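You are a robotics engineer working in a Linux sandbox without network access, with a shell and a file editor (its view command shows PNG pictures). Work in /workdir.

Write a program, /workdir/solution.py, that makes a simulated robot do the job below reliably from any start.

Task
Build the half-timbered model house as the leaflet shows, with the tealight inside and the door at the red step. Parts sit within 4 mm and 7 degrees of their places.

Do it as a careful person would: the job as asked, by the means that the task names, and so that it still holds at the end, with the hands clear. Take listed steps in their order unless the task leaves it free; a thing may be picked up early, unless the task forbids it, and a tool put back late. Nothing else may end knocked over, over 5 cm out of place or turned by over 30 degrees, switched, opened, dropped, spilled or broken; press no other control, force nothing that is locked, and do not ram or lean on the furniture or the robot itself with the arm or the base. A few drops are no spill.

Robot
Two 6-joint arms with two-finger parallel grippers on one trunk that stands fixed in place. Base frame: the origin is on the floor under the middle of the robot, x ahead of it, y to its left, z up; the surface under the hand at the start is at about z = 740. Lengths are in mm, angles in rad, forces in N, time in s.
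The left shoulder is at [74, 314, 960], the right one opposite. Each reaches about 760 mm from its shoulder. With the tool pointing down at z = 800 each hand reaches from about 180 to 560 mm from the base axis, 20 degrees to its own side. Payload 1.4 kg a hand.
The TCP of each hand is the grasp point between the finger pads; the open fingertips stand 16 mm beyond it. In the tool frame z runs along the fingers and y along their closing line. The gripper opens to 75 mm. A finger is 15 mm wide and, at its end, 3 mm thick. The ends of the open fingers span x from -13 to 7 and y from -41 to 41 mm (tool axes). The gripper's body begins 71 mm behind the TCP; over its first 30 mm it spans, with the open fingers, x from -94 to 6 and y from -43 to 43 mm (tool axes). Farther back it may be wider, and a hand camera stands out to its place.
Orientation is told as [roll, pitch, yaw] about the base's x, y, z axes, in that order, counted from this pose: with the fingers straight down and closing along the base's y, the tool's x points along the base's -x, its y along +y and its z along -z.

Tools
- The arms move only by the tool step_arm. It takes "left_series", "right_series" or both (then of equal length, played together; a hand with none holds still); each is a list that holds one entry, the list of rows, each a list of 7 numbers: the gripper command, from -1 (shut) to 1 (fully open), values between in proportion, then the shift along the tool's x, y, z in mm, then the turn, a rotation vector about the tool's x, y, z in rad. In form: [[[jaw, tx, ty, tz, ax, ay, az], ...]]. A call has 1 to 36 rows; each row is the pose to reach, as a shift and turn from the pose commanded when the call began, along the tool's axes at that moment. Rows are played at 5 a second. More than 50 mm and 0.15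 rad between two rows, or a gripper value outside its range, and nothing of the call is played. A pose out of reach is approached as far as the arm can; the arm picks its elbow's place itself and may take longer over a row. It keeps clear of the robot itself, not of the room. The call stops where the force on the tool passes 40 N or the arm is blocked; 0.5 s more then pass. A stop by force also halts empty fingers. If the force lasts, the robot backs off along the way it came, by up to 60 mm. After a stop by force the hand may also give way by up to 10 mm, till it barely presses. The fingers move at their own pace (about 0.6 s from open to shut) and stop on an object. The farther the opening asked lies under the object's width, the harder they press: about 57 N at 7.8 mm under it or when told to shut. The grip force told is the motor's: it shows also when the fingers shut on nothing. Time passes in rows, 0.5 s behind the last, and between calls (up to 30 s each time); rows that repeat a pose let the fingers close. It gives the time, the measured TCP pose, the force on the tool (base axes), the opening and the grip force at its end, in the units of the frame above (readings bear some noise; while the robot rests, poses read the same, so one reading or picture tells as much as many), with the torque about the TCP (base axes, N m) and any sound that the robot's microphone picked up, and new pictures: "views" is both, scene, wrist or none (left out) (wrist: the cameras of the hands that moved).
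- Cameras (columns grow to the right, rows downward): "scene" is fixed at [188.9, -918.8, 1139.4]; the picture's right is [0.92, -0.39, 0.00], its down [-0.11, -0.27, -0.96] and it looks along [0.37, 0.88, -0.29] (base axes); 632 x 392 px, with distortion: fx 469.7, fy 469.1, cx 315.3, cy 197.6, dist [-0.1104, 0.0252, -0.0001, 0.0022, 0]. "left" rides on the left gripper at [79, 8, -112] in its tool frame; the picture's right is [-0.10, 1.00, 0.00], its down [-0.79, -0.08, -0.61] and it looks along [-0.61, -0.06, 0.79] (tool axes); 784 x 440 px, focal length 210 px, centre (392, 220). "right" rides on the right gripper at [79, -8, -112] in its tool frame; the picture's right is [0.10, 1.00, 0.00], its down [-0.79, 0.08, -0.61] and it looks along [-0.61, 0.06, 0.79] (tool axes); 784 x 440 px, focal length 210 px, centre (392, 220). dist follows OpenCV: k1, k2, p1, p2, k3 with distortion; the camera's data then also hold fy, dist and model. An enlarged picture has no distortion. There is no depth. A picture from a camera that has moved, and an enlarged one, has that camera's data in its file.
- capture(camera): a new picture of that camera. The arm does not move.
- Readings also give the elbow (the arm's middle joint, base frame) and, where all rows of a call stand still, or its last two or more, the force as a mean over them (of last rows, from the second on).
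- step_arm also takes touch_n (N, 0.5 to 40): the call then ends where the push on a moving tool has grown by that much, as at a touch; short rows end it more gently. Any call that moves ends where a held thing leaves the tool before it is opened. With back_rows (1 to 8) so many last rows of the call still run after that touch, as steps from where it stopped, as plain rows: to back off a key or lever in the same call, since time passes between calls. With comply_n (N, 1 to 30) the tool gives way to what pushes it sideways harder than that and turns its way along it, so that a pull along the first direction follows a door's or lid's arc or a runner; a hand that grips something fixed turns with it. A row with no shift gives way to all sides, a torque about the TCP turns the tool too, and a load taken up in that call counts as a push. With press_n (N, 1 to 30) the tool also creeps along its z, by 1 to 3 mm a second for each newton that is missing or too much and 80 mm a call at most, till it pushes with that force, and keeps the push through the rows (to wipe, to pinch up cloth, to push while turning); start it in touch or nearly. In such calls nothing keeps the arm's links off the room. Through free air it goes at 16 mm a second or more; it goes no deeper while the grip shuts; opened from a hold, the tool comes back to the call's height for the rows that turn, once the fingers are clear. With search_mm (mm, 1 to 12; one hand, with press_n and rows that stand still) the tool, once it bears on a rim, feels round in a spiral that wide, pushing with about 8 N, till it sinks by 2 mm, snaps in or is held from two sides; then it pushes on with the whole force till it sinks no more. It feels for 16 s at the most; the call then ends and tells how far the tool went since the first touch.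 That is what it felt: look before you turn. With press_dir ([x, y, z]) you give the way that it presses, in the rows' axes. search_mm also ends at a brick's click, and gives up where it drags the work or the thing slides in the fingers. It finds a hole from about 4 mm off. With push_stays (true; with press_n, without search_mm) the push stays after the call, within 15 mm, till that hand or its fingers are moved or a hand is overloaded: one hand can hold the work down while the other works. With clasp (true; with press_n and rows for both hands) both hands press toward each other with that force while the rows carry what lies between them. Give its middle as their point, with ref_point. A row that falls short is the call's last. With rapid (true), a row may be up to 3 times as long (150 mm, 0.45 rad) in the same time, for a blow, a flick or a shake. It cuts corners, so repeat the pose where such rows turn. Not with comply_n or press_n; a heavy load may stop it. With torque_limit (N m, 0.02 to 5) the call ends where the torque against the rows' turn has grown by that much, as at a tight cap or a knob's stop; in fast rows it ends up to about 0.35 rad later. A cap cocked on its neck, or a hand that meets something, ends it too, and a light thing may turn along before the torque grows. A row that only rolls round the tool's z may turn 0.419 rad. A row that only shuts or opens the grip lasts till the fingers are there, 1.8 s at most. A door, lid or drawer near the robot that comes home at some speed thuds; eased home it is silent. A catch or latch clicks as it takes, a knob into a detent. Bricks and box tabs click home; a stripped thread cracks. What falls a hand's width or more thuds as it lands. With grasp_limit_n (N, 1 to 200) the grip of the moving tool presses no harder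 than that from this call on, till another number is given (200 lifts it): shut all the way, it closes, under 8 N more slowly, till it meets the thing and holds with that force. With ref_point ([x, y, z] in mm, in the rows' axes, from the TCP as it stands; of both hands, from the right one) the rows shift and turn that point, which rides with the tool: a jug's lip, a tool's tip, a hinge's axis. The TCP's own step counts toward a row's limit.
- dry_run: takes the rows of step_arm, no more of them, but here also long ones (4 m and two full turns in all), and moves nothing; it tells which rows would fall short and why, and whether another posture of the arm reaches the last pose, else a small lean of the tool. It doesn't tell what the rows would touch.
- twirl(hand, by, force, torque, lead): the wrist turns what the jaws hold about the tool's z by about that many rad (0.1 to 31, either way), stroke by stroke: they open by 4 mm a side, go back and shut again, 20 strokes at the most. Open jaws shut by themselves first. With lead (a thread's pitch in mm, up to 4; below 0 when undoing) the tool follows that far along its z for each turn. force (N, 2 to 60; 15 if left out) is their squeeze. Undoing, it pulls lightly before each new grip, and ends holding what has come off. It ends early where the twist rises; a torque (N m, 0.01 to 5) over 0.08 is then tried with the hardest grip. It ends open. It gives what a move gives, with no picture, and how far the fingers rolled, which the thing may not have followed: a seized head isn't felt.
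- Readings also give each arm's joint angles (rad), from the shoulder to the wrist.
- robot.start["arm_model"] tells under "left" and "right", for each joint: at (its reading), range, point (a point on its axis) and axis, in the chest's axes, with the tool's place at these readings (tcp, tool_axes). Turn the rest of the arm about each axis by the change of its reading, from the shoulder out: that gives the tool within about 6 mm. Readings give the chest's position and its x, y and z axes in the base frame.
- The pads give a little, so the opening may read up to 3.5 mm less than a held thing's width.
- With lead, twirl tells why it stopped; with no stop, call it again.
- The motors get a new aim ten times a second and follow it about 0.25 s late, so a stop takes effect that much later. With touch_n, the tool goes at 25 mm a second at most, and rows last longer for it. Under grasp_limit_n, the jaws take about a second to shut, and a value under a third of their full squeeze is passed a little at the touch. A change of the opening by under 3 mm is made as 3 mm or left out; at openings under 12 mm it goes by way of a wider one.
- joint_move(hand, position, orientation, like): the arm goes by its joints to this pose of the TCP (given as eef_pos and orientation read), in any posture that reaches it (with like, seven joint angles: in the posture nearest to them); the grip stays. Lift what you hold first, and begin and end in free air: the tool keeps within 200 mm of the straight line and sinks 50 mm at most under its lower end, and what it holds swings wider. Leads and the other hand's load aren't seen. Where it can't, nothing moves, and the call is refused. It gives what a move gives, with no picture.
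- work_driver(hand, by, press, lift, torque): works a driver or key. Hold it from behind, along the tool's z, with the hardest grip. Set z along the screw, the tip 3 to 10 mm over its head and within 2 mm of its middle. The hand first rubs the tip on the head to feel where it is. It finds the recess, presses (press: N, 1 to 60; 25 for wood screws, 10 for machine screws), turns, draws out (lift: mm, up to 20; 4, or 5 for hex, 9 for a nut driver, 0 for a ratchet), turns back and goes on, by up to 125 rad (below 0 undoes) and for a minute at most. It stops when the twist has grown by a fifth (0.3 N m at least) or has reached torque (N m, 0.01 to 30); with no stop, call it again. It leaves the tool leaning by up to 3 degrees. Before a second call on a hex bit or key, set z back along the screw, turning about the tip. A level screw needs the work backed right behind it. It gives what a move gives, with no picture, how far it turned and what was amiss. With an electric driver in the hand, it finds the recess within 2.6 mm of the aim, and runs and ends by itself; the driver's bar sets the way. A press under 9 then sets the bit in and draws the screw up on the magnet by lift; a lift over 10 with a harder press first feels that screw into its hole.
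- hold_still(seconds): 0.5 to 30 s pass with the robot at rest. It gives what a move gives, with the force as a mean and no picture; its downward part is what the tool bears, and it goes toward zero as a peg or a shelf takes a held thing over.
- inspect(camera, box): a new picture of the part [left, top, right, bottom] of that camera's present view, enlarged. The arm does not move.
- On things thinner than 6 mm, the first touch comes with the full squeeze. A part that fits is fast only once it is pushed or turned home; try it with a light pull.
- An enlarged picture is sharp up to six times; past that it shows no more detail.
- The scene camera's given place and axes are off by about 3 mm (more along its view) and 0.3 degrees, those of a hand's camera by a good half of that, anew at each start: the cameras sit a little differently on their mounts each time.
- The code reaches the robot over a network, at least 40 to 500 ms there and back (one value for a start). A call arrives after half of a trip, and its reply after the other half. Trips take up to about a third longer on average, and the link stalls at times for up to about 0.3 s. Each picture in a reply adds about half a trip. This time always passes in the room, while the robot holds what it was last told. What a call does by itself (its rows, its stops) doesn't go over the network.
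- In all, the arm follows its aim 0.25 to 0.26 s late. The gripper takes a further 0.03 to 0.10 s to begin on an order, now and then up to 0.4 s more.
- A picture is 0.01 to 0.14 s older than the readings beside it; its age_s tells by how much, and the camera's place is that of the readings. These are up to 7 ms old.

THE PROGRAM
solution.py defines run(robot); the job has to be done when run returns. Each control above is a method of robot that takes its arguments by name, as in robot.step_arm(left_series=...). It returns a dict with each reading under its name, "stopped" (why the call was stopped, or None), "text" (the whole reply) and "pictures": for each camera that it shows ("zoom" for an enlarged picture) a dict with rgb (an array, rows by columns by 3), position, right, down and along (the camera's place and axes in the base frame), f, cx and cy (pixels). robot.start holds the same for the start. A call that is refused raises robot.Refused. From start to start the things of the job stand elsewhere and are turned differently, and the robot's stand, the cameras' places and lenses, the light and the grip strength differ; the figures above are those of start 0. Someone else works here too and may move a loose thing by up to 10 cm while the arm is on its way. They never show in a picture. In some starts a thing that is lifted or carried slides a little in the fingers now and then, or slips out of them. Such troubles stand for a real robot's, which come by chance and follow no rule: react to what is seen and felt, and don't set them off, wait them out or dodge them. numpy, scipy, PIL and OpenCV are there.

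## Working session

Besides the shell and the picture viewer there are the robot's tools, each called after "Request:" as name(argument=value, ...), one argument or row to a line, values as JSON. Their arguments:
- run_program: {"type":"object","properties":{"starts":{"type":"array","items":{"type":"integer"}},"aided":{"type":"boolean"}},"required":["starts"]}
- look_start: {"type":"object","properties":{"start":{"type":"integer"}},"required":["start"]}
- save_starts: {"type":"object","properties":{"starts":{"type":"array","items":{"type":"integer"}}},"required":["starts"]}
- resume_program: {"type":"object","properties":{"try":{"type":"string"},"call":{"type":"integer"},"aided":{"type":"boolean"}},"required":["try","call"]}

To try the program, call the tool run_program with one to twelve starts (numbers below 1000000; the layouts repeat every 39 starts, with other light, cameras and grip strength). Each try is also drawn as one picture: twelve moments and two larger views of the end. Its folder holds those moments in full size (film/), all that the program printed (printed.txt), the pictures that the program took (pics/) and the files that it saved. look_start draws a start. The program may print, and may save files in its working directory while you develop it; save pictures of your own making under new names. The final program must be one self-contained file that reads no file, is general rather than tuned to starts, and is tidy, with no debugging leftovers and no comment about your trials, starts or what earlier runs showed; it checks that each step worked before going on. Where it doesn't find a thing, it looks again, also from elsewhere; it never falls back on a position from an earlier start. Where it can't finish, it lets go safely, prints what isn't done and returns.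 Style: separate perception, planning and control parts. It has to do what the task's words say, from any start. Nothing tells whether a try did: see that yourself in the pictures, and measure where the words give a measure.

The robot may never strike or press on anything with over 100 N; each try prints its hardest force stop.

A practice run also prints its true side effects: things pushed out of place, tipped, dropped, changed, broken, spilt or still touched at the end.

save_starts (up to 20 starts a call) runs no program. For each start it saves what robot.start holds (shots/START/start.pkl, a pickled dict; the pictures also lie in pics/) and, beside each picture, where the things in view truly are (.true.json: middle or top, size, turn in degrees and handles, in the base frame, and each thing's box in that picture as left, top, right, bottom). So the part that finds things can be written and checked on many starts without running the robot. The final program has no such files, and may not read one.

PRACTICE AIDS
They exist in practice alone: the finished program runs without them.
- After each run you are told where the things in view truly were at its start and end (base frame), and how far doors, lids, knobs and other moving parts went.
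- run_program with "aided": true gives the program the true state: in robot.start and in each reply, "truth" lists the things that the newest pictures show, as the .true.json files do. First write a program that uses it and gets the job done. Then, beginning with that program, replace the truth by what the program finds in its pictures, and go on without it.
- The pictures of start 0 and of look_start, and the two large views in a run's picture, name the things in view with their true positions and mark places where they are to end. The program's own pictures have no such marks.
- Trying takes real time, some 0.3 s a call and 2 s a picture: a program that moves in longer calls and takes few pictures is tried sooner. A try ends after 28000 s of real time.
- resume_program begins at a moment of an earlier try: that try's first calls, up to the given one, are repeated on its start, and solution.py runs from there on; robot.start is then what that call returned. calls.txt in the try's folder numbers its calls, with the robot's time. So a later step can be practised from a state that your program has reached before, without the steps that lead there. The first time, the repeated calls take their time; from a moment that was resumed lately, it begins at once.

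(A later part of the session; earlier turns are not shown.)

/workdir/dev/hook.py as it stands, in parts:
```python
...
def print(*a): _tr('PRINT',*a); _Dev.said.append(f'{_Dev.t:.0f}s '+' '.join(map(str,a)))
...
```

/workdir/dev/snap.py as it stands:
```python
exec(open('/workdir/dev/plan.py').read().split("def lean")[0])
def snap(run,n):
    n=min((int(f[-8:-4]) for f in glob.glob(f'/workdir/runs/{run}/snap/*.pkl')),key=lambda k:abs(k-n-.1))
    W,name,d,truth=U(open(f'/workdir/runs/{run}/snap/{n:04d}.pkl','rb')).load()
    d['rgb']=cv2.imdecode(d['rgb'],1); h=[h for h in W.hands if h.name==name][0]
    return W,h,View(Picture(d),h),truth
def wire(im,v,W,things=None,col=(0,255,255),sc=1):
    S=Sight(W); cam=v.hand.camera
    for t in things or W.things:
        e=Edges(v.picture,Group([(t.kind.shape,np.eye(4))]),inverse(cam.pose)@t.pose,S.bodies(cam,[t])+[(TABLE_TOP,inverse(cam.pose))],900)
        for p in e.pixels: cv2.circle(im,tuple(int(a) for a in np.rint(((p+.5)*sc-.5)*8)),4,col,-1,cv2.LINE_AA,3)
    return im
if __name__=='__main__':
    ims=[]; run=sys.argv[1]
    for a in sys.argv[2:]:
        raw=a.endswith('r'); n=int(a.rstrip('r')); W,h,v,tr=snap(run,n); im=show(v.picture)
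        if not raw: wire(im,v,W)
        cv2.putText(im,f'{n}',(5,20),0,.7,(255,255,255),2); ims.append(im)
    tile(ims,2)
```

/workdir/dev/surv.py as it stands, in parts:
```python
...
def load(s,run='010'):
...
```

```bash
cd /workdir; cat dev/sum.py dev/seg.sh dev/state.py dev/multi.py dev/hook.py; ls runs/ | tail -30; ls runs/018_start42
```

```text
"""dev/sum.py RUN [starts]: one line per try; part+hand+dabs, > = rest, ! = setback"""
import sys,glob,re
short={'tealight':'tl','corner':'cp','wall':'wp','plaster':'pp','brick':'bp','window':'wi','door':'do','timber':'FR','gable':'GA','ridge':'RI','roof':'RO','chimney':'CH','plinth':'pl'}
for f in sorted(glob.glob(f'/workdir/runs/{sys.argv[1]}_start*/trace.txt'),key=lambda f:int(re.search(r'start(\d+)',f)[1])):
    s=re.search(r'start(\d+)',f)[1]
    if len(sys.argv)>2 and s not in sys.argv[2:]: continue
    out=[]; cur=None; hand=''; last=''
    for l in open(f):
        w=l.split(); 
        if len(w)<3: continue
        if w[2]=='TAKE': hand='L' if ' left ' in l else 'R'
        if w[2]=='SET': out.append([short[w[3]]+hand+('>' if 'REST' in l else ''),0]); cur=out[-1]
        if w[2]=='press' and w[3]=='13': cur[1]+=1
        if w[2]=='SHOVE':
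            p=[tuple(map(float,m)) for m in re.findall(r'\((-?\d+),(-?\d+),',l)]; want=complex(*p[1])-complex(*p[0]); p0=complex(*p[0]); out.append(['s'+short[w[3]]+('T' if 'top' in l else ''),0])
        if w[2]=='SHOVED':
            p=complex(*map(float,re.search(r'\((-?\d+),(-?\d+),',l).groups())); out[-1][0]+='%.0f%%'%(100*((p-p0)/want).real)
        if w[2]=='STOPPED': out.append(['(stop %s)'%('force' if 'force' in l else 'blocked' if 'blocked' in l else l[-60:]),0])
        if w[2]=='PRINT':
            t=l.split('PRINT ')[1].replace('Setback: ','').replace('the ','').strip()[:42]
            if t!=last: out.append([f'!{w[1]} {t}',0])
            last=t
        elif w[2] in('SET','TAKE'): last=''
    print(s+':',' '.join(a+(str(n) if n>1 else '') for a,n in out)[:1100]); print()
#!/bin/bash
# dev/seg.sh RUN_start from to [pattern to drop]
awk -v a=$2 -v b=$3 '{n=substr($2,2)+0; if(n>=a&&n<=b)print}' /workdir/runs/$1/trace.txt | grep -v -E "${4:-view|fit }" | cut -c8-150 | sed -E 's/ +/ /g;s/-0\.0/0.0/g'
exec(open('/workdir/dev/snap.py').read().split("if __name__")[0])
def state(d,n=None):
    """planner as it was before the step at call n (None: the last)"""
    fs=sorted(glob.glob(f'/workdir/{d}/state/*.pkl')); f=fs[-1] if n is None else f'/workdir/{d}/state/{n:04d}.pkl'
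    W,_,waiting,arms,cams=U(open(f,'rb')).load(); G=U(open(f'/workdir/{d}/world.pkl','rb')).load()[1]
    PL=Planner(W); PL.ground=G; PL.waiting=waiting; return W,PL
def fp(p): return '(%.0f,%.0f,%.0f y%.0f)'%(*p[:3,3],yaw_of(p)/DEG)
def why(PL,t,goals):
    for tk in PL.takings(t):
        ok=np.flatnonzero(np.isfinite(tk.costs)); good=[k for k in ok[:80] if np.isfinite(tk.check(k).cost)]
        print(t.kind.name,fp(t.pose),tk.room.hand.name,'rough',len(ok),'approach',sum(np.isfinite(x.approach.cost) for x in tk.checked.values()),'good',[(int(k),round(tk.costs[k],1)) for k in good][:8])
        for g in goals:
            S=Settings(tk.room,t.kind,g); ok=np.argwhere(np.isfinite(S.costs))[:80]; good=[(int(k),round(S.costs[u,k],1)) for u,k in ok if np.isfinite(S.check(u,k).cost)]
            print('   set',fp(g.pose),'rough',len(ok),'entry',sum(np.isfinite(x.entry.cost) for x in S.checked.values()),good[:8])
def goals_of(W,kind): return [Goal(W.things[0],pl,kind.depth,True) for st in LEAFLET for k,pl in st if k is kind]
exec(open('/workdir/dev/snap.py').read().split("if __name__")[0])
ims=[]
for a in sys.argv[1:]:
    run,a=a.split(':'); run=run.replace('/','_start')
    for x in a.split(','):
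        raw=x.endswith('r'); n=int(x.rstrip('r')); W,h,v,tr=snap(run,n); im=show(v.picture)
        if not raw: wire(im,v,W)
        cv2.putText(im,f'{run[-2:]}:{n}',(5,20),0,.7,(255,255,255),2); ims.append(im)
tile(ims,2)
# ---------------- development only: logging ----------------
import pickle as _pickle, time as _time, traceback as _tb, os as _os, builtins as _bi
class _P(_pickle.Pickler):
    def persistent_id(s,o): return o.name if isinstance(o,Kind) else '#'+o.__name__ if isinstance(o,type) and o.__module__==Kind.__module__ else None
class _Dev: t=0.0; n=0; pics=0; calls=[]; builder=None; out=None; snap=True; truth=None; said=[]
def _tr(*a):
    _Dev.out.write(f'{_Dev.t:6.1f} c{_Dev.n:<4d}'+' '.join(str(x) for x in a)+'\n'); _Dev.out.flush()
def print(*a): _tr('PRINT',*a); _Dev.said.append(f'{_Dev.t:.0f}s '+' '.join(map(str,a)))
def _v(x,d=1): return '['+' '.join(f'{a:.{d}f}' for a in x)+']'
def _tw(T): t=pose_twist(T); return _v(t[:3])+_v(t[3:]/DEG)
def _f(p): return '(%.0f,%.0f,%.0f y%.0f)'%(*p[:3,3],yaw_of(p)/DEG)
class _Proxy:
    def __init__(s,r): s._r=r; s.start=r.start; s.Refused=r.Refused
    def __getattr__(s,name):
        def call(**k):
            try: r=getattr(s._r,name)(**k)
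            except s.Refused as e: _tr('REFUSED',name,e); raise
            _Dev.n+=1; _Dev.t=r.get('time_s',_Dev.t)
            if r.get('truth'): _Dev.truth=r['truth']
            if r.get('stopped'): _tr('STOPPED',r['stopped'])
            snd=[l for l in r.get('text','').split('\n') if 'sound' in l.lower() or 'heard' in l.lower()]
            if snd: _tr('SOUND',snd)
            if name=='inspect': _Dev.last=r['pictures']['zoom']
            _Dev.calls.append(dict(n=_Dev.n,name=name,args=k,reply={a:b for a,b in r.items() if a!='pictures'}))
            return r
        return call
def _wrap(cls,name,before=None,after=None):
    f=getattr(cls,name)
    def g(*a,**k):
        if before: before(*a,**k)
        r=f(*a,**k)
        if after: after(r,*a,**k)
        return r
    setattr(cls,name,g)
def _snap(v,c,box):
    _Dev.pics+=1
    if _Dev.snap:
        _os.makedirs('snap',exist_ok=True); d=dict(_Dev.last); d['rgb']=cv2.imencode('.png',d['rgb'],[cv2.IMWRITE_PNG_COMPRESSION,1])[1]
        with open(f'snap/{_Dev.n:04d}.pkl','wb') as f: _P(f).dump((c.world,c.hand.name,d,_Dev.truth))
    _tr('  view',c.hand.name,f'zoom {v.picture.f/210:.1f}')
_wrap(Camera,'view',after=_snap)
_wrap(Arm,'send',after=lambda r,a,*x,**k:_Dev.calls[-1].update(side=a.hand.name,command=joints_for(a.command,a.hand.side),read=a.hand.read_joints,true=a.hand.joints,sag=a.support))
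def _fit(fit,s,v,t,cov=None):
    if _Dev.job.planner.ground is not None:
        _tr(f'    fit {t.kind.name} q{fit.quality:.2f} n{fit.count}',_tw(inverse(t.pose)@v.hand.camera.pose@fit.place),'' if cov is None else 'wide')
_wrap(Sight,'fit',after=_fit)
_wrap(Arm,'settle',after=lambda r,a,tool,point=(0,0,0),*x,**k:_tr('  settle miss',_v(apply(a.hand.pose,point)-apply(tool,point)),_v(rot_log(a.hand.pose[:3,:3]@tool[:3,:3].T)/DEG),'sag',_v(a.support)))
def _pressed(r,a,tools,force,point=(0,0,0)):
    rep=_Dev.calls[-1]['reply']; _Dev.calls[-1]['press']=force
    if not _Dev.job.crew.held(a.hand): _tr('  push',_v(force[-1]),'miss',_v(apply(a.hand.pose,point)-apply(tools[-1],point)),_v(rot_log(a.hand.pose[:3,:3]@tools[-1][:3,:3].T)/DEG,0),'F',rep[a.hand.name+'_force'])
_wrap(Arm,'press',after=_pressed)
_wrap(Insertion,'lower',after=lambda r,i,h,f=0:_tr('  press',len(h),f'to {h[-1]:.1f} f{f}',_tw(i.offset),'aim',_v(i.aside[:2]),_v(i.trim[:2]),'w',i.arm.hand.opening))
_wrap(Arm,'set_jaw',after=lambda r,a,o,**k:_tr('  jaw',f'{o:.0f} ->',a.hand.opening,'grip',_Dev.calls[-1]['reply'].get(a.hand.name+'_grasp_force')))
_wrap(Arm,'glide',after=lambda r,a,*t,**k:_tr('  glide miss',_v(a.hand.pose[:3,3]-t[-1][:3,3]),'w',a.hand.opening))
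_wrap(Arm,'travel',after=lambda r,a,c,*x,**k:_tr('  travel',a.hand.name,len(c),_v(a.hand.pose[:3,3],0),'w',a.hand.opening))
_wrap(Room,'route',after=lambda r,*a:r[1]>0 and _tr('  ROUTE DIP %.0f'%r[1]))
_wrap(Job,'__init__',after=lambda r,b,robot:setattr(_Dev,'job',b))
def _dump(name):
    j=_Dev.job; g=j.planner.ground; o,g.outlooks=g.outlooks,None
    with open(name,'wb') as f: _P(f).dump((j.world,g))
    g.outlooks=o
def _surveyed(r,b):
    _tr('SURVEY',*[t.kind.name[:6]+_f(t.pose) for t in b.world.things if t.support is None]); _dump('world.pkl')
_wrap(Lookout,'survey',after=_surveyed)
_wrap(Lookout,'search',before=lambda l,t,*a:_tr('SEARCH',t.kind.name,_f(t.pose)),after=lambda r,l,t,*a:_tr('FOUND',t.kind.name,_f(t.pose),'up',_v(t.pose[2,:3])))
def _sh(b,s): _Dev.meant=s.thing.pose@s.path[-1]; _tr('SHOVE',s.thing.kind.name,s.hand.name,_f(s.thing.pose),'->',_f(_Dev.meant),f'lean {np.arccos(-s.tools[0][2,2])/DEG:.0f}')
_wrap(Builder,'shove',before=_sh,after=lambda r,b,s:_tr('SHOVED',_f(s.thing.pose),'off',_v((s.thing.pose-_Dev.meant)[:2,3],0),'%.0f'%(yaw_of(inverse(_Dev.meant)@s.thing.pose)/DEG)))
_wrap(Builder,'take',before=lambda b,t,k:_tr('TAKE',t.kind.name,k.hand.name,_f(t.pose),f'cost {k.cost:.1f} lean {np.arccos(-(t.pose@k.station)[2,2])/DEG:.0f} slack {gap(k.grip,k.station)[1]/DEG:.0f}','grip',_v(apply(k.grip,(0,0,PAD))),f'cpu {_time.process_time():.0f}'))
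_wrap(Builder,'set_down',before=lambda b,t,s:_tr('SET',t.kind.name,_f(s.goal.pose),f'cost {s.cost:.1f} lean {np.arccos(-(s.goal.pose@inverse(t.place))[2,2])/DEG:.0f}','' if s.goal.final else 'REST'),after=lambda r,b,t,s:_tr('DONE',t.kind.name,_tw(inverse(s.goal.pose)@t.pose)))
_wrap(Lookout,'sight_work',after=lambda r,b,h,t,g,*a:_tr('  work',_tw(inverse(b.world.seat_pose(t.kind,g))@t.pose),'seat',_v((inverse(g.pose)@b.world.seat_pose(t.kind,g))[:2,3]),'sd',_v(np.sqrt(np.diag(b.world.doubt(t,g.support)))*[1,1,1,57,57,57],2)))
def _state(j,*a):
    """the state before each move, for resume_program"""
    _os.makedirs('state',exist_ok=True); g=j.planner.ground; g.outlooks=None
    arms={h.name:{k:v for k,v in vars(a).items() if k not in('robot','world','hand')} for h,a in j.crew.arms.items()}
    cams={h.name:(c.mount,c.full.f,c.full.centre,c.full.size) for h,c in j.crew.cameras.items()}
    with open(f'state/{_Dev.n:04d}.pkl','wb') as f: _P(f).dump((j.world,None if _Dev.ground_saved else g,j.planner.waiting,arms,cams))
    _Dev.ground_saved=True
_Dev.ground_saved=False
_wrap(Job,'attempt',before=_state)
_run=run
def run(robot):
    _Dev.out=open('trace.txt','w')
    try: _run(_Proxy(robot))
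    except Exception: _tr(_tb.format_exc()); _Dev.said.append(_tb.format_exc()[-400:])
    finally:
        _pickle.dump(_Dev.calls,open('calls.pkl','wb'))
        _tr('END'); _bi.print(f'built {sum(t.built for t in _Dev.job.world.things)} t {_Dev.t:.0f} pics {_Dev.pics} cpu {_time.process_time():.0f}',' | '.join(_Dev.said).replace('Setback: the ','')[-330:])
016_start3
016_start30
016_start31
016_start32
016_start33
016_start34
016_start9
017_start16
017_start17
017_start18
017_start19
017_start22
017_start26
017_start28
017_start31
017_start35
017_start36
017_start37
017_start38
018_start40
018_start41
018_start42
018_start44
018_start45
018_start46
018_start47
018_start48
018_start50
018_start51
018_start52
calls.pkl
calls.txt
film
film.png
pics
printed.txt
snap
solution.py
state
trace.txt
world.pkl
```

```bash
cd /workdir; python3 dev/sum.py 018; dev/seg.sh 018_start42 440 500 | cut -c1-140 | head -70
```

```text
40: spl103% spl77% spl92% spl92% spl58% spl63% tlL cpL2 cpL2 cpL2 cpL wpL2 wpL ppL4 ppL3 bpL4 bpL3 wiL3 doL3 FRL GAR2 GAR !c541 gable has shifted in fingers. GAR2 RIL7 ROR ROL2 CHR !c676 The house is built.

41: spl87% spl (stop blocked)55% tlL cpL cpL2 cpL cpL wpL2 wpL4 ppL3 ppL3 bpL4 bpL5 wiL4 doL3 FRR GAR sGA83% sGA99% sGA96% sGA103% sGA94% ROR> !c572 there is no way to build gable in. !c573 Not built in: gable, ridge beam, roof half

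42: spl86% spl85% !c48 tealight isn't where it was. tlL cpL cpL cpL cpL wpL wpL ppL3 ppL4 bpL4 bpL3 wiL3 doL4 FRR GAR !c459 gable isn't where it was. GAR16 !c522 gable doesn't go into its place. GAR16 !c575 gable doesn't go into its place. GAR16 !c628 gable doesn't go into its place. GAR> GAR RIL2 ROR sRO79% sRO95% !c738 there is no way to build roof half in. !c739 Not built in: roof half, chimney.

44: spl96% spl79% spl90% spl57% spl63% spl83% tlL cpL3 cpL2 cpL2 cpL2 wpL2 wpL2 ppL4 ppL4 bpL5 bpL4 wiL4 doL3 FRR GAR2 GAR2 RIR ROR !c630 roof half stands 4.3 mm and 2 degrees off. ROR ROL !c679 roof half stands 6.4 mm and 2 degrees off. ROL CHR !c725 The house is built.

45: spl69% spl90% spl (stop blocked)81% !c61 tealight isn't where it was. tlL cpL cpL cpL2 cpL wpL wpL ppL4 ppL3 bpL4 bpL3 wiL3 doL3 FRR GAR GAR RIR5 ROR (stop g left the tool; the commanded pose is now the measured one
) !c535 right arm stopped: stopped in row 11 (righ ROR !c560 there is no way to build roof half in. !c561 Not built in: roof half, chimney.

46: spl80% spl (stop blocked)60% spl73% spl56% tlR cpL cpL2 cpL cpL2 wpL2 wpL2 ppL4 ppL5 bpL3 !c350 right arm stopped: out of reach. !c352 right arm stopped: out of reach. !c354 right arm stopped: out of reach. !c356 right arm stopped: out of reach. !c358 right arm stopped: out of reach. !c360 right arm stopped: out of reach. !c362 right arm stopped: out of reach. !c364 right arm stopped: out of reach. !c366 right arm stopped: out of reach. !c368 right arm stopped: out of reach. !c371 Not built in: brick panel, window panel, d

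47: spl20% spl (stop blocked)75% tlL3 cpL2 cpL cpL cpL2 wpL wpL2 !c220 right arm stopped: out of reach. !c221 right arm stopped: out of reach. !c222 right arm stopped: out of reach. !c223 right arm stopped: out of reach. ppL4 ppL3 bpL4 !c329 right arm stopped: out of reach. !c331 right arm stopped: out of reach. !c333 right arm stopped: out of reach. !c335 right arm stopped: out of reach. !c337 right arm stopped: out of reach. !c339 right arm stopped: out of reach. !c341 right arm stopped: out of reach. !c343 right arm stopped: out of reach. !c345 right arm stopped: out of reach. !c347 right arm stopped: out of reach. !c347 left arm has no clear way. !c349 right arm stopped: out of reach. !c349 Not built in: brick panel, window panel, d

48: spl85% !c29 tealight isn't where it was. tlL !c40 plinth isn't where it was. tlL2 cpL2 cpL cpL cpL wpL wpL ppL3 ppL4 bpL3 bpL3 wiL3 doL4 FRR2 GAR GAR2 !c480 ridge beam isn't where it was. RIL !c491 plinth isn't where it was. RIL4 ROL !c540 roof half isn't where it was. ROR CHR2 !c591 The house is built.

50: spl24% spl75% spl90% tlL cpL2 cpL cpL2 cpL wpL wpL ppL3 ppL3 bpL3 bpL3 wiL4 doL3 FRR GAR2 GAR sRI95% sRI89% sRI93% sRI88% sRI88% sRI91% sRI93% sRI88% sRI87% sRI88% sRI91% sRI91% sRI91% sRI88% sRI90% sRI89% sRI93% sRI90% sRI95% sRI96% sRI95% sRI93% sRI92% RIL !c873 ridge beam has shifted in fingers. RIL ROL !c909 there is no way to build roof half in. ROR> ROL2 !c953 roof half stands 5.5 mm and 2 degrees off. ROL !c977 roof half stands 12.5 mm and 9 degrees off ROL2

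51: spl77% spl74% spl100% spl92% spl72% spl64% tlL16 !c166 tealight doesn't go into its place. tlL> tlL cpL cpL cpL cpL wpL wpL ppL4 ppL6 bpL18 !c479 brick panel doesn't go into its place. bpL3 bpL3 wiL4 doL3 FRR GAR GAR RIL ROR !c730 roof half isn't where it was. ROL CHR !c780 The house is built.

52: spl52% spl59% tlL2 cpL cpL cpL cpL2 wpL2 wpL ppL (stop g left the tool; the commanded pose is now the measured one
) !c218 left arm stopped: stopped in row 7 (left h !c252 plaster panel isn't where it was. ppL4 !c317 plaster panel isn't where it was. !c351 there is no way to build plaster panel in. !c352 Not built in: plaster panel, brick panel, 

c440 glide miss [2.6 -1.3 2.1] w 7.4
c440 SET gable (304,108,858 y-71) cost 0.2 lean 20 
c441 travel right 3 [302 107 950] w 7.4
c443 work [2.3 1.1 32.6][0.1 -0.1 0.2] seat [0.1 -0.4] sd [0.26 0.17 0.20 0.13 0.15 0.14]
c444 settle miss [0.2 0.0 1.3] [0.0 -0.1 0.1] sag [0.0 0.0 0.3]
c446 work [-1.0 -0.6 17.0][0.0 0.1 0.1] seat [0.1 -0.4] sd [0.20 0.14 0.18 0.10 0.11 0.11]
c447 press 13 to 6.2 f0 [-1.5 0.7 6.5][0.3 0.1 -0.2] aim [0.0 0.0] [0.0 0.0] w 7.4
c448 press 6 to 1.5 f0.0 [-1.8 0.6 0.1][0.2 0.3 0.0] aim [0.0 0.0] [0.0 0.0] w 7.4
c449 press 6 to -1.0 f0.7 [-2.8 -0.2 0.0][0.1 0.4 0.3] aim [0.0 0.0] [0.0 0.0] w 7.4
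c451 jaw 26 -> 26.4 grip 0.1
c452 glide miss [1.8 0.3 0.3] w 26.4
c454 DONE gable [-0.5 0.0 -0.1][0.0 0.2 0.7]
c454 TAKE gable right (759,-394,740 y-101) cost 1.8 lean 60 slack 0 grip [0.0 0.0 50.0] cpu 110
c455 travel right 2 [753 -393 857] w 32.4
c457 glide miss [0.5 1.7 3.6] w 32.4
c459 glide miss [-0.1 0.6 -2.3] w 32.4
c459 PRINT Setback: the gable isn't where it was.
c459 SEARCH gable (762,-396,740 y-101)
c461 FOUND gable (762,-397,740 y80) up [0.0 0.0 1.0]
c461 TAKE gable right (762,-397,740 y80) cost 1.6 lean 60 slack 0 grip [0.0 0.0 50.0] cpu 111
c462 travel right 3 [709 -386 819] w 32.4
c464 glide miss [1.8 0.8 5.2] w 32.4
c467 settle miss [1.2 0.6 -0.8] [0.2 -0.3 0.1] sag [-0.1 -0.1 0.2]
c468 jaw 0 -> 7.4 grip 54.0
c469 glide miss [-1.0 -1.3 -5.7] w 7.4
c469 SET gable (353,-34,858 y109) cost 0.3 lean 60 
c470 travel right 3 [350 -34 945] w 7.4
c472 work [5.7 -1.9 28.0][4.0 -1.7 2.5] seat [-0.4 0.0] sd [0.34 0.73 0.43 0.30 0.19 0.15]
c473 settle miss [3.6 2.3 6.1] [0.8 -1.0 -0.3] sag [-0.3 -0.2 0.1]
c475 work [2.1 -3.2 21.0][-0.2 -0.8 0.2] seat [-0.5 0.0] sd [0.26 0.57 0.27 0.16 0.14 0.12]
c476 press 13 to 6.2 f0 [3.6 -9.8 21.2][-2.8 -1.1 -0.7] aim [0.0 0.0] [0.0 0.0] w 7.4
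c478 work [1.3 -7.5 20.6][-2.3 -1.5 -1.6] seat [-0.3 -0.3] sd [0.24 0.55 0.28 0.18 0.13 0.11]
c479 press 13 to 6.2 f0 [3.7 -9.6 19.3][-3.3 -1.3 0.1] aim [0.0 0.0] [-0.5 1.0] w 7.4
c481 work [4.2 -6.7 19.3][-2.8 -1.4 0.0] seat [-0.3 -0.6] sd [0.23 0.53 0.26 0.17 0.12 0.11]
c482 press 13 to 6.2 f0 [2.4 -8.4 18.3][-3.0 -1.1 -0.1] aim [-0.2 -0.3] [-1.5 2.0] w 7.4
c484 work [2.7 -8.1 18.9][-3.9 -1.1 0.0] seat [-0.2 -0.8] sd [0.23 0.51 0.26 0.18 0.11 0.10]
c485 press 13 to 6.2 f0 [2.9 -7.9 17.7][-3.0 -1.4 -0.2] aim [0.3 -0.2] [-2.5 2.5] w 7.4
c487 work [4.2 -4.8 18.2][-2.7 -1.6 -0.3] seat [-0.2 -1.2] sd [0.22 0.51 0.27 0.19 0.10 0.10]
c488 press 13 to 6.2 f0 [2.4 -6.6 17.9][-2.8 -1.5 0.2] aim [0.0 0.8] [-2.5 2.5] w 7.4
c490 work [2.6 -4.2 19.0][-2.5 -1.7 -0.1] seat [-0.1 -1.5] sd [0.22 0.50 0.26 0.17 0.10 0.10]
c491 press 13 to 6.2 f0 [3.6 -8.4 18.5][-3.2 -1.5 0.4] aim [0.6 -0.2] [-2.5 2.5] w 7.4
c493 work [4.0 -7.9 19.5][-2.4 -1.5 1.3] seat [0.0 -1.5] sd [0.22 0.50 0.28 0.19 0.10 0.10]
c494 press 13 to 6.2 f0 [3.0 -9.4 19.2][-3.4 -1.8 0.1] aim [-0.2 -0.3] [-2.5 2.5] w 7.4
c496 work [2.2 -7.9 19.4][-2.8 -1.9 -0.1] seat [0.1 -1.8] sd [0.22 0.50 0.28 0.19 0.10 0.10]
c497 press 13 to 6.2 f0 [2.4 -8.3 19.2][-3.4 -1.6 -0.9] aim [0.9 1.2] [-2.5 2.5] w 7.4
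c499 work [3.0 -4.1 19.5][-7.1 -1.6 -0.8] seat [0.1 -1.9] sd [0.22 0.60 0.34 0.23 0.09 0.09]
c500 press 13 to 6.2 f0 [3.4 -9.2 21.2][-4.1 -1.9 -0.5] aim [0.1 2.0] [-2.5 2.5] w 7.4
```

```bash
cd /workdir; python3 - <<'E'
import pickle,numpy as np
np.set_printoptions(precision=3,suppress=True,linewidth=160)
C=pickle.load(open('runs/018_start42/calls.pkl','rb'))
for c in C:
    if c['n'] in (444,447,470,473,476,479,482,500) and 'command' in c:
        r=c['reply']; print(c['n'],'cmd',c['command'],'diff',(c['read']-c['command'])*1000,'F',r['right_force'],r['right_moment'])
print(C[475]['reply']['text'][:900])
E
```

```text
444 cmd [1.048 0.683 1.042 1.113 1.798 0.723] diff [ 0.038  4.693  2.576  5.925 -0.881 -1.691] F [-1.1, -2.5, -1.7] [0.0, 0.0, 0.01]
447 cmd [1.047 0.682 1.093 1.066 1.798 0.723] diff [ 2.654  4.997 -4.093  7.671  3.564  5.672] F [-0.3, 0.3, -0.8] [0.0, 0.01, -0.01]
470 cmd [ 0.905 -0.085  2.363 -0.136  2.048  0.364] diff [-4.467  4.249 -6.071 17.847 -2.238  1.473] F [0.3, 0.0, 1.0] [-0.06, 0.0, -0.02]
473 cmd [ 0.944 -0.073  2.453 -0.286  2.155  0.36 ] diff [-0.28  -0.988  1.28  -2.399  3.202 -4.713] F [0.6, 1.6, 0.9] [-0.1, 0.09, -0.01]
476 cmd [ 0.951 -0.04   2.494 -0.366  2.173  0.354] diff [  2.972 -12.803 -16.267 -10.302  16.742  -5.836] F [-0.4, -1.1, 2.7] [-0.06, 0.19, 0.04]
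479 cmd [ 0.949 -0.03   2.512 -0.416  2.154  0.324] diff [  2.697 -15.396 -10.248 -24.521  15.85   -8.447] F [-0.6, -0.9, 4.5] [-0.13, 0.17, -0.01]
482 cmd [ 0.944 -0.026  2.52  -0.438  2.153  0.315] diff [  3.998 -12.557 -15.277 -14.739  17.658  -6.316] F [-0.7, -0.5, 2.9] [-0.13, 0.13, 0.03]
500 cmd [ 0.916  0.007  2.46  -0.376  2.123  0.323] diff [  2.923 -13.535 -11.925 -38.285  20.486  -1.937] F [-1.6, -0.1, 2.7] [0.0, -0.07, -0.04]
time_s: 976.9
left_eef_pos: [302.5, 302.2, 938.9]
left_orientation: [-0.78, -0.426, -0.239]
left_force: [0.1, -0.2, 0.2]
left_moment: [0.04, 0.0, -0.02]
left_width: 74.6
left_grasp_force: 0.1
left_joint angles: [-0.424, 0.195, 0.0, 1.953, 1.293, 0.745, -0.972]
left_elbow: [125.1, 328.9, 1219.2]
right_eef_pos: [352.2, -34.1, 940.3]
right_orientation: [0.126, -1.179, 0.14]
right_force: [-0.4, -1.1, 2.7]
right_moment: [-0.06, 0.19, 0.04]
right_width: 7.4
right_grasp_force: 54.3
right_joint angles: [0.953, -0.054, 0.0, 2.48, -0.372, 2.189, 0.347]
right_elbow: [63.0, -295.1, 1224.0]
right joints allow a turn about the tool's z of: [1.745, -2.443]
chest position: [-0.1, -0.1, 960.0]
chest axes: [[1.0, 0.0, 0.0001], [0.0, 1.0, 0.0], [-0.0001, 0.0, 1.0]]
```

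```bash
cd /workdir; python3 dev/multi.py 018/42:477,478,477r,478r; cat runs/018_start42/calls.txt | sed -n '1,3p'; ls runs/018_start42/film
```

```text
1 1.0 s joint_move
2 3.2 s step_arm
3 3.6 s inspect
00_0s.png
01_57s.png
02_100s.png
03_165s.png
04_239s.png
05_374s.png
06_526s.png
07_766s.png
08_898s.png
09_1108s.png
10_1298s.png
11_1590s.png
```

View /workdir/v/m.png

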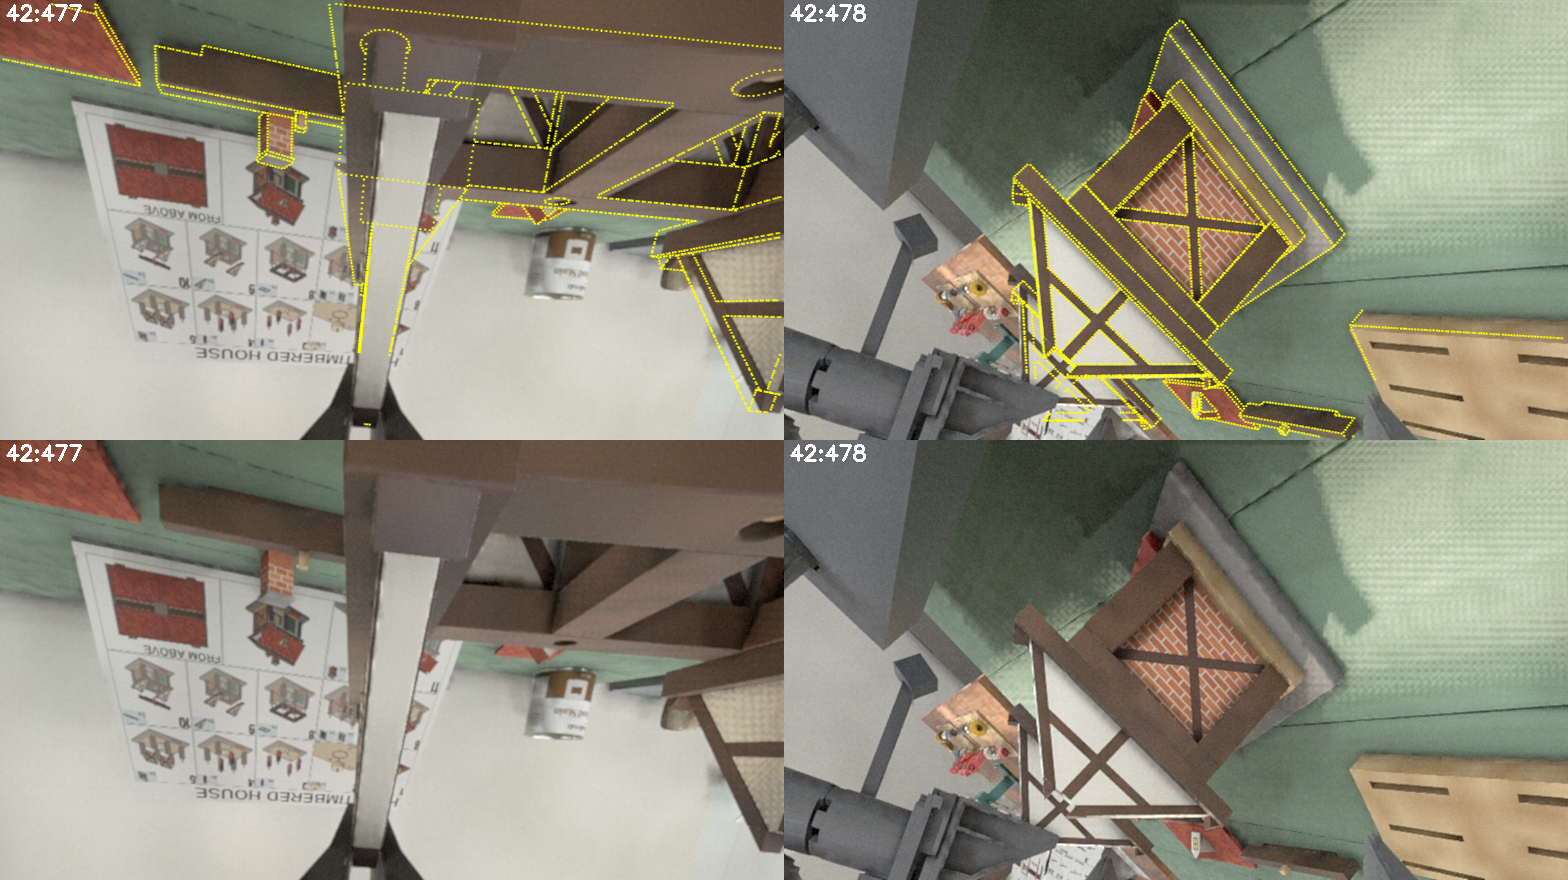

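```bash
cd /workdir; python3 - <<'E'
import cv2
im=cv2.imread('runs/018_start42/film/09_1108s.png'); print(im.shape)
h,w=im.shape[:2]
cv2.imwrite('v/m.png',cv2.resize(im,None,fx=1400/w,fy=1400/w,interpolation=cv2.INTER_CUBIC))
E
grep -n "^11[01][0-9]\.\|^110" runs/018_start42/trace.txt | grep -E "press|work" | head -5 | cut -c1-150
```

```text
(400, 640, 3)
1303:1101.6 c532   press 13 to 6.2 f0 [2.9 -7.3 14.0][-2.6 -1.2 -0.3] aim [0.0 0.0] [-1.0 1.0] w 7.4
1314:1101.6 c534   work [3.7 -6.3 13.9][-2.6 -1.3 0.1] seat [0.0 -1.3] sd [0.23 0.46 0.29 0.19 0.09 0.09]
1315:1108.3 c535   press 13 to 6.2 f0 [3.1 -6.1 13.8][-2.4 -1.4 -0.1] aim [0.1 0.1] [-2.0 2.0] w 7.4
1326:1108.3 c537   work [3.3 -6.0 14.4][-2.6 -1.5 -0.3] seat [0.0 -1.3] sd [0.22 0.45 0.27 0.18 0.08 0.09]
1327:1114.9 c538   press 13 to 6.2 f0 [3.0 -5.3 13.9][-2.5 -1.4 0.2] aim [-0.5 0.2] [-2.5 2.5] w 7.4
```

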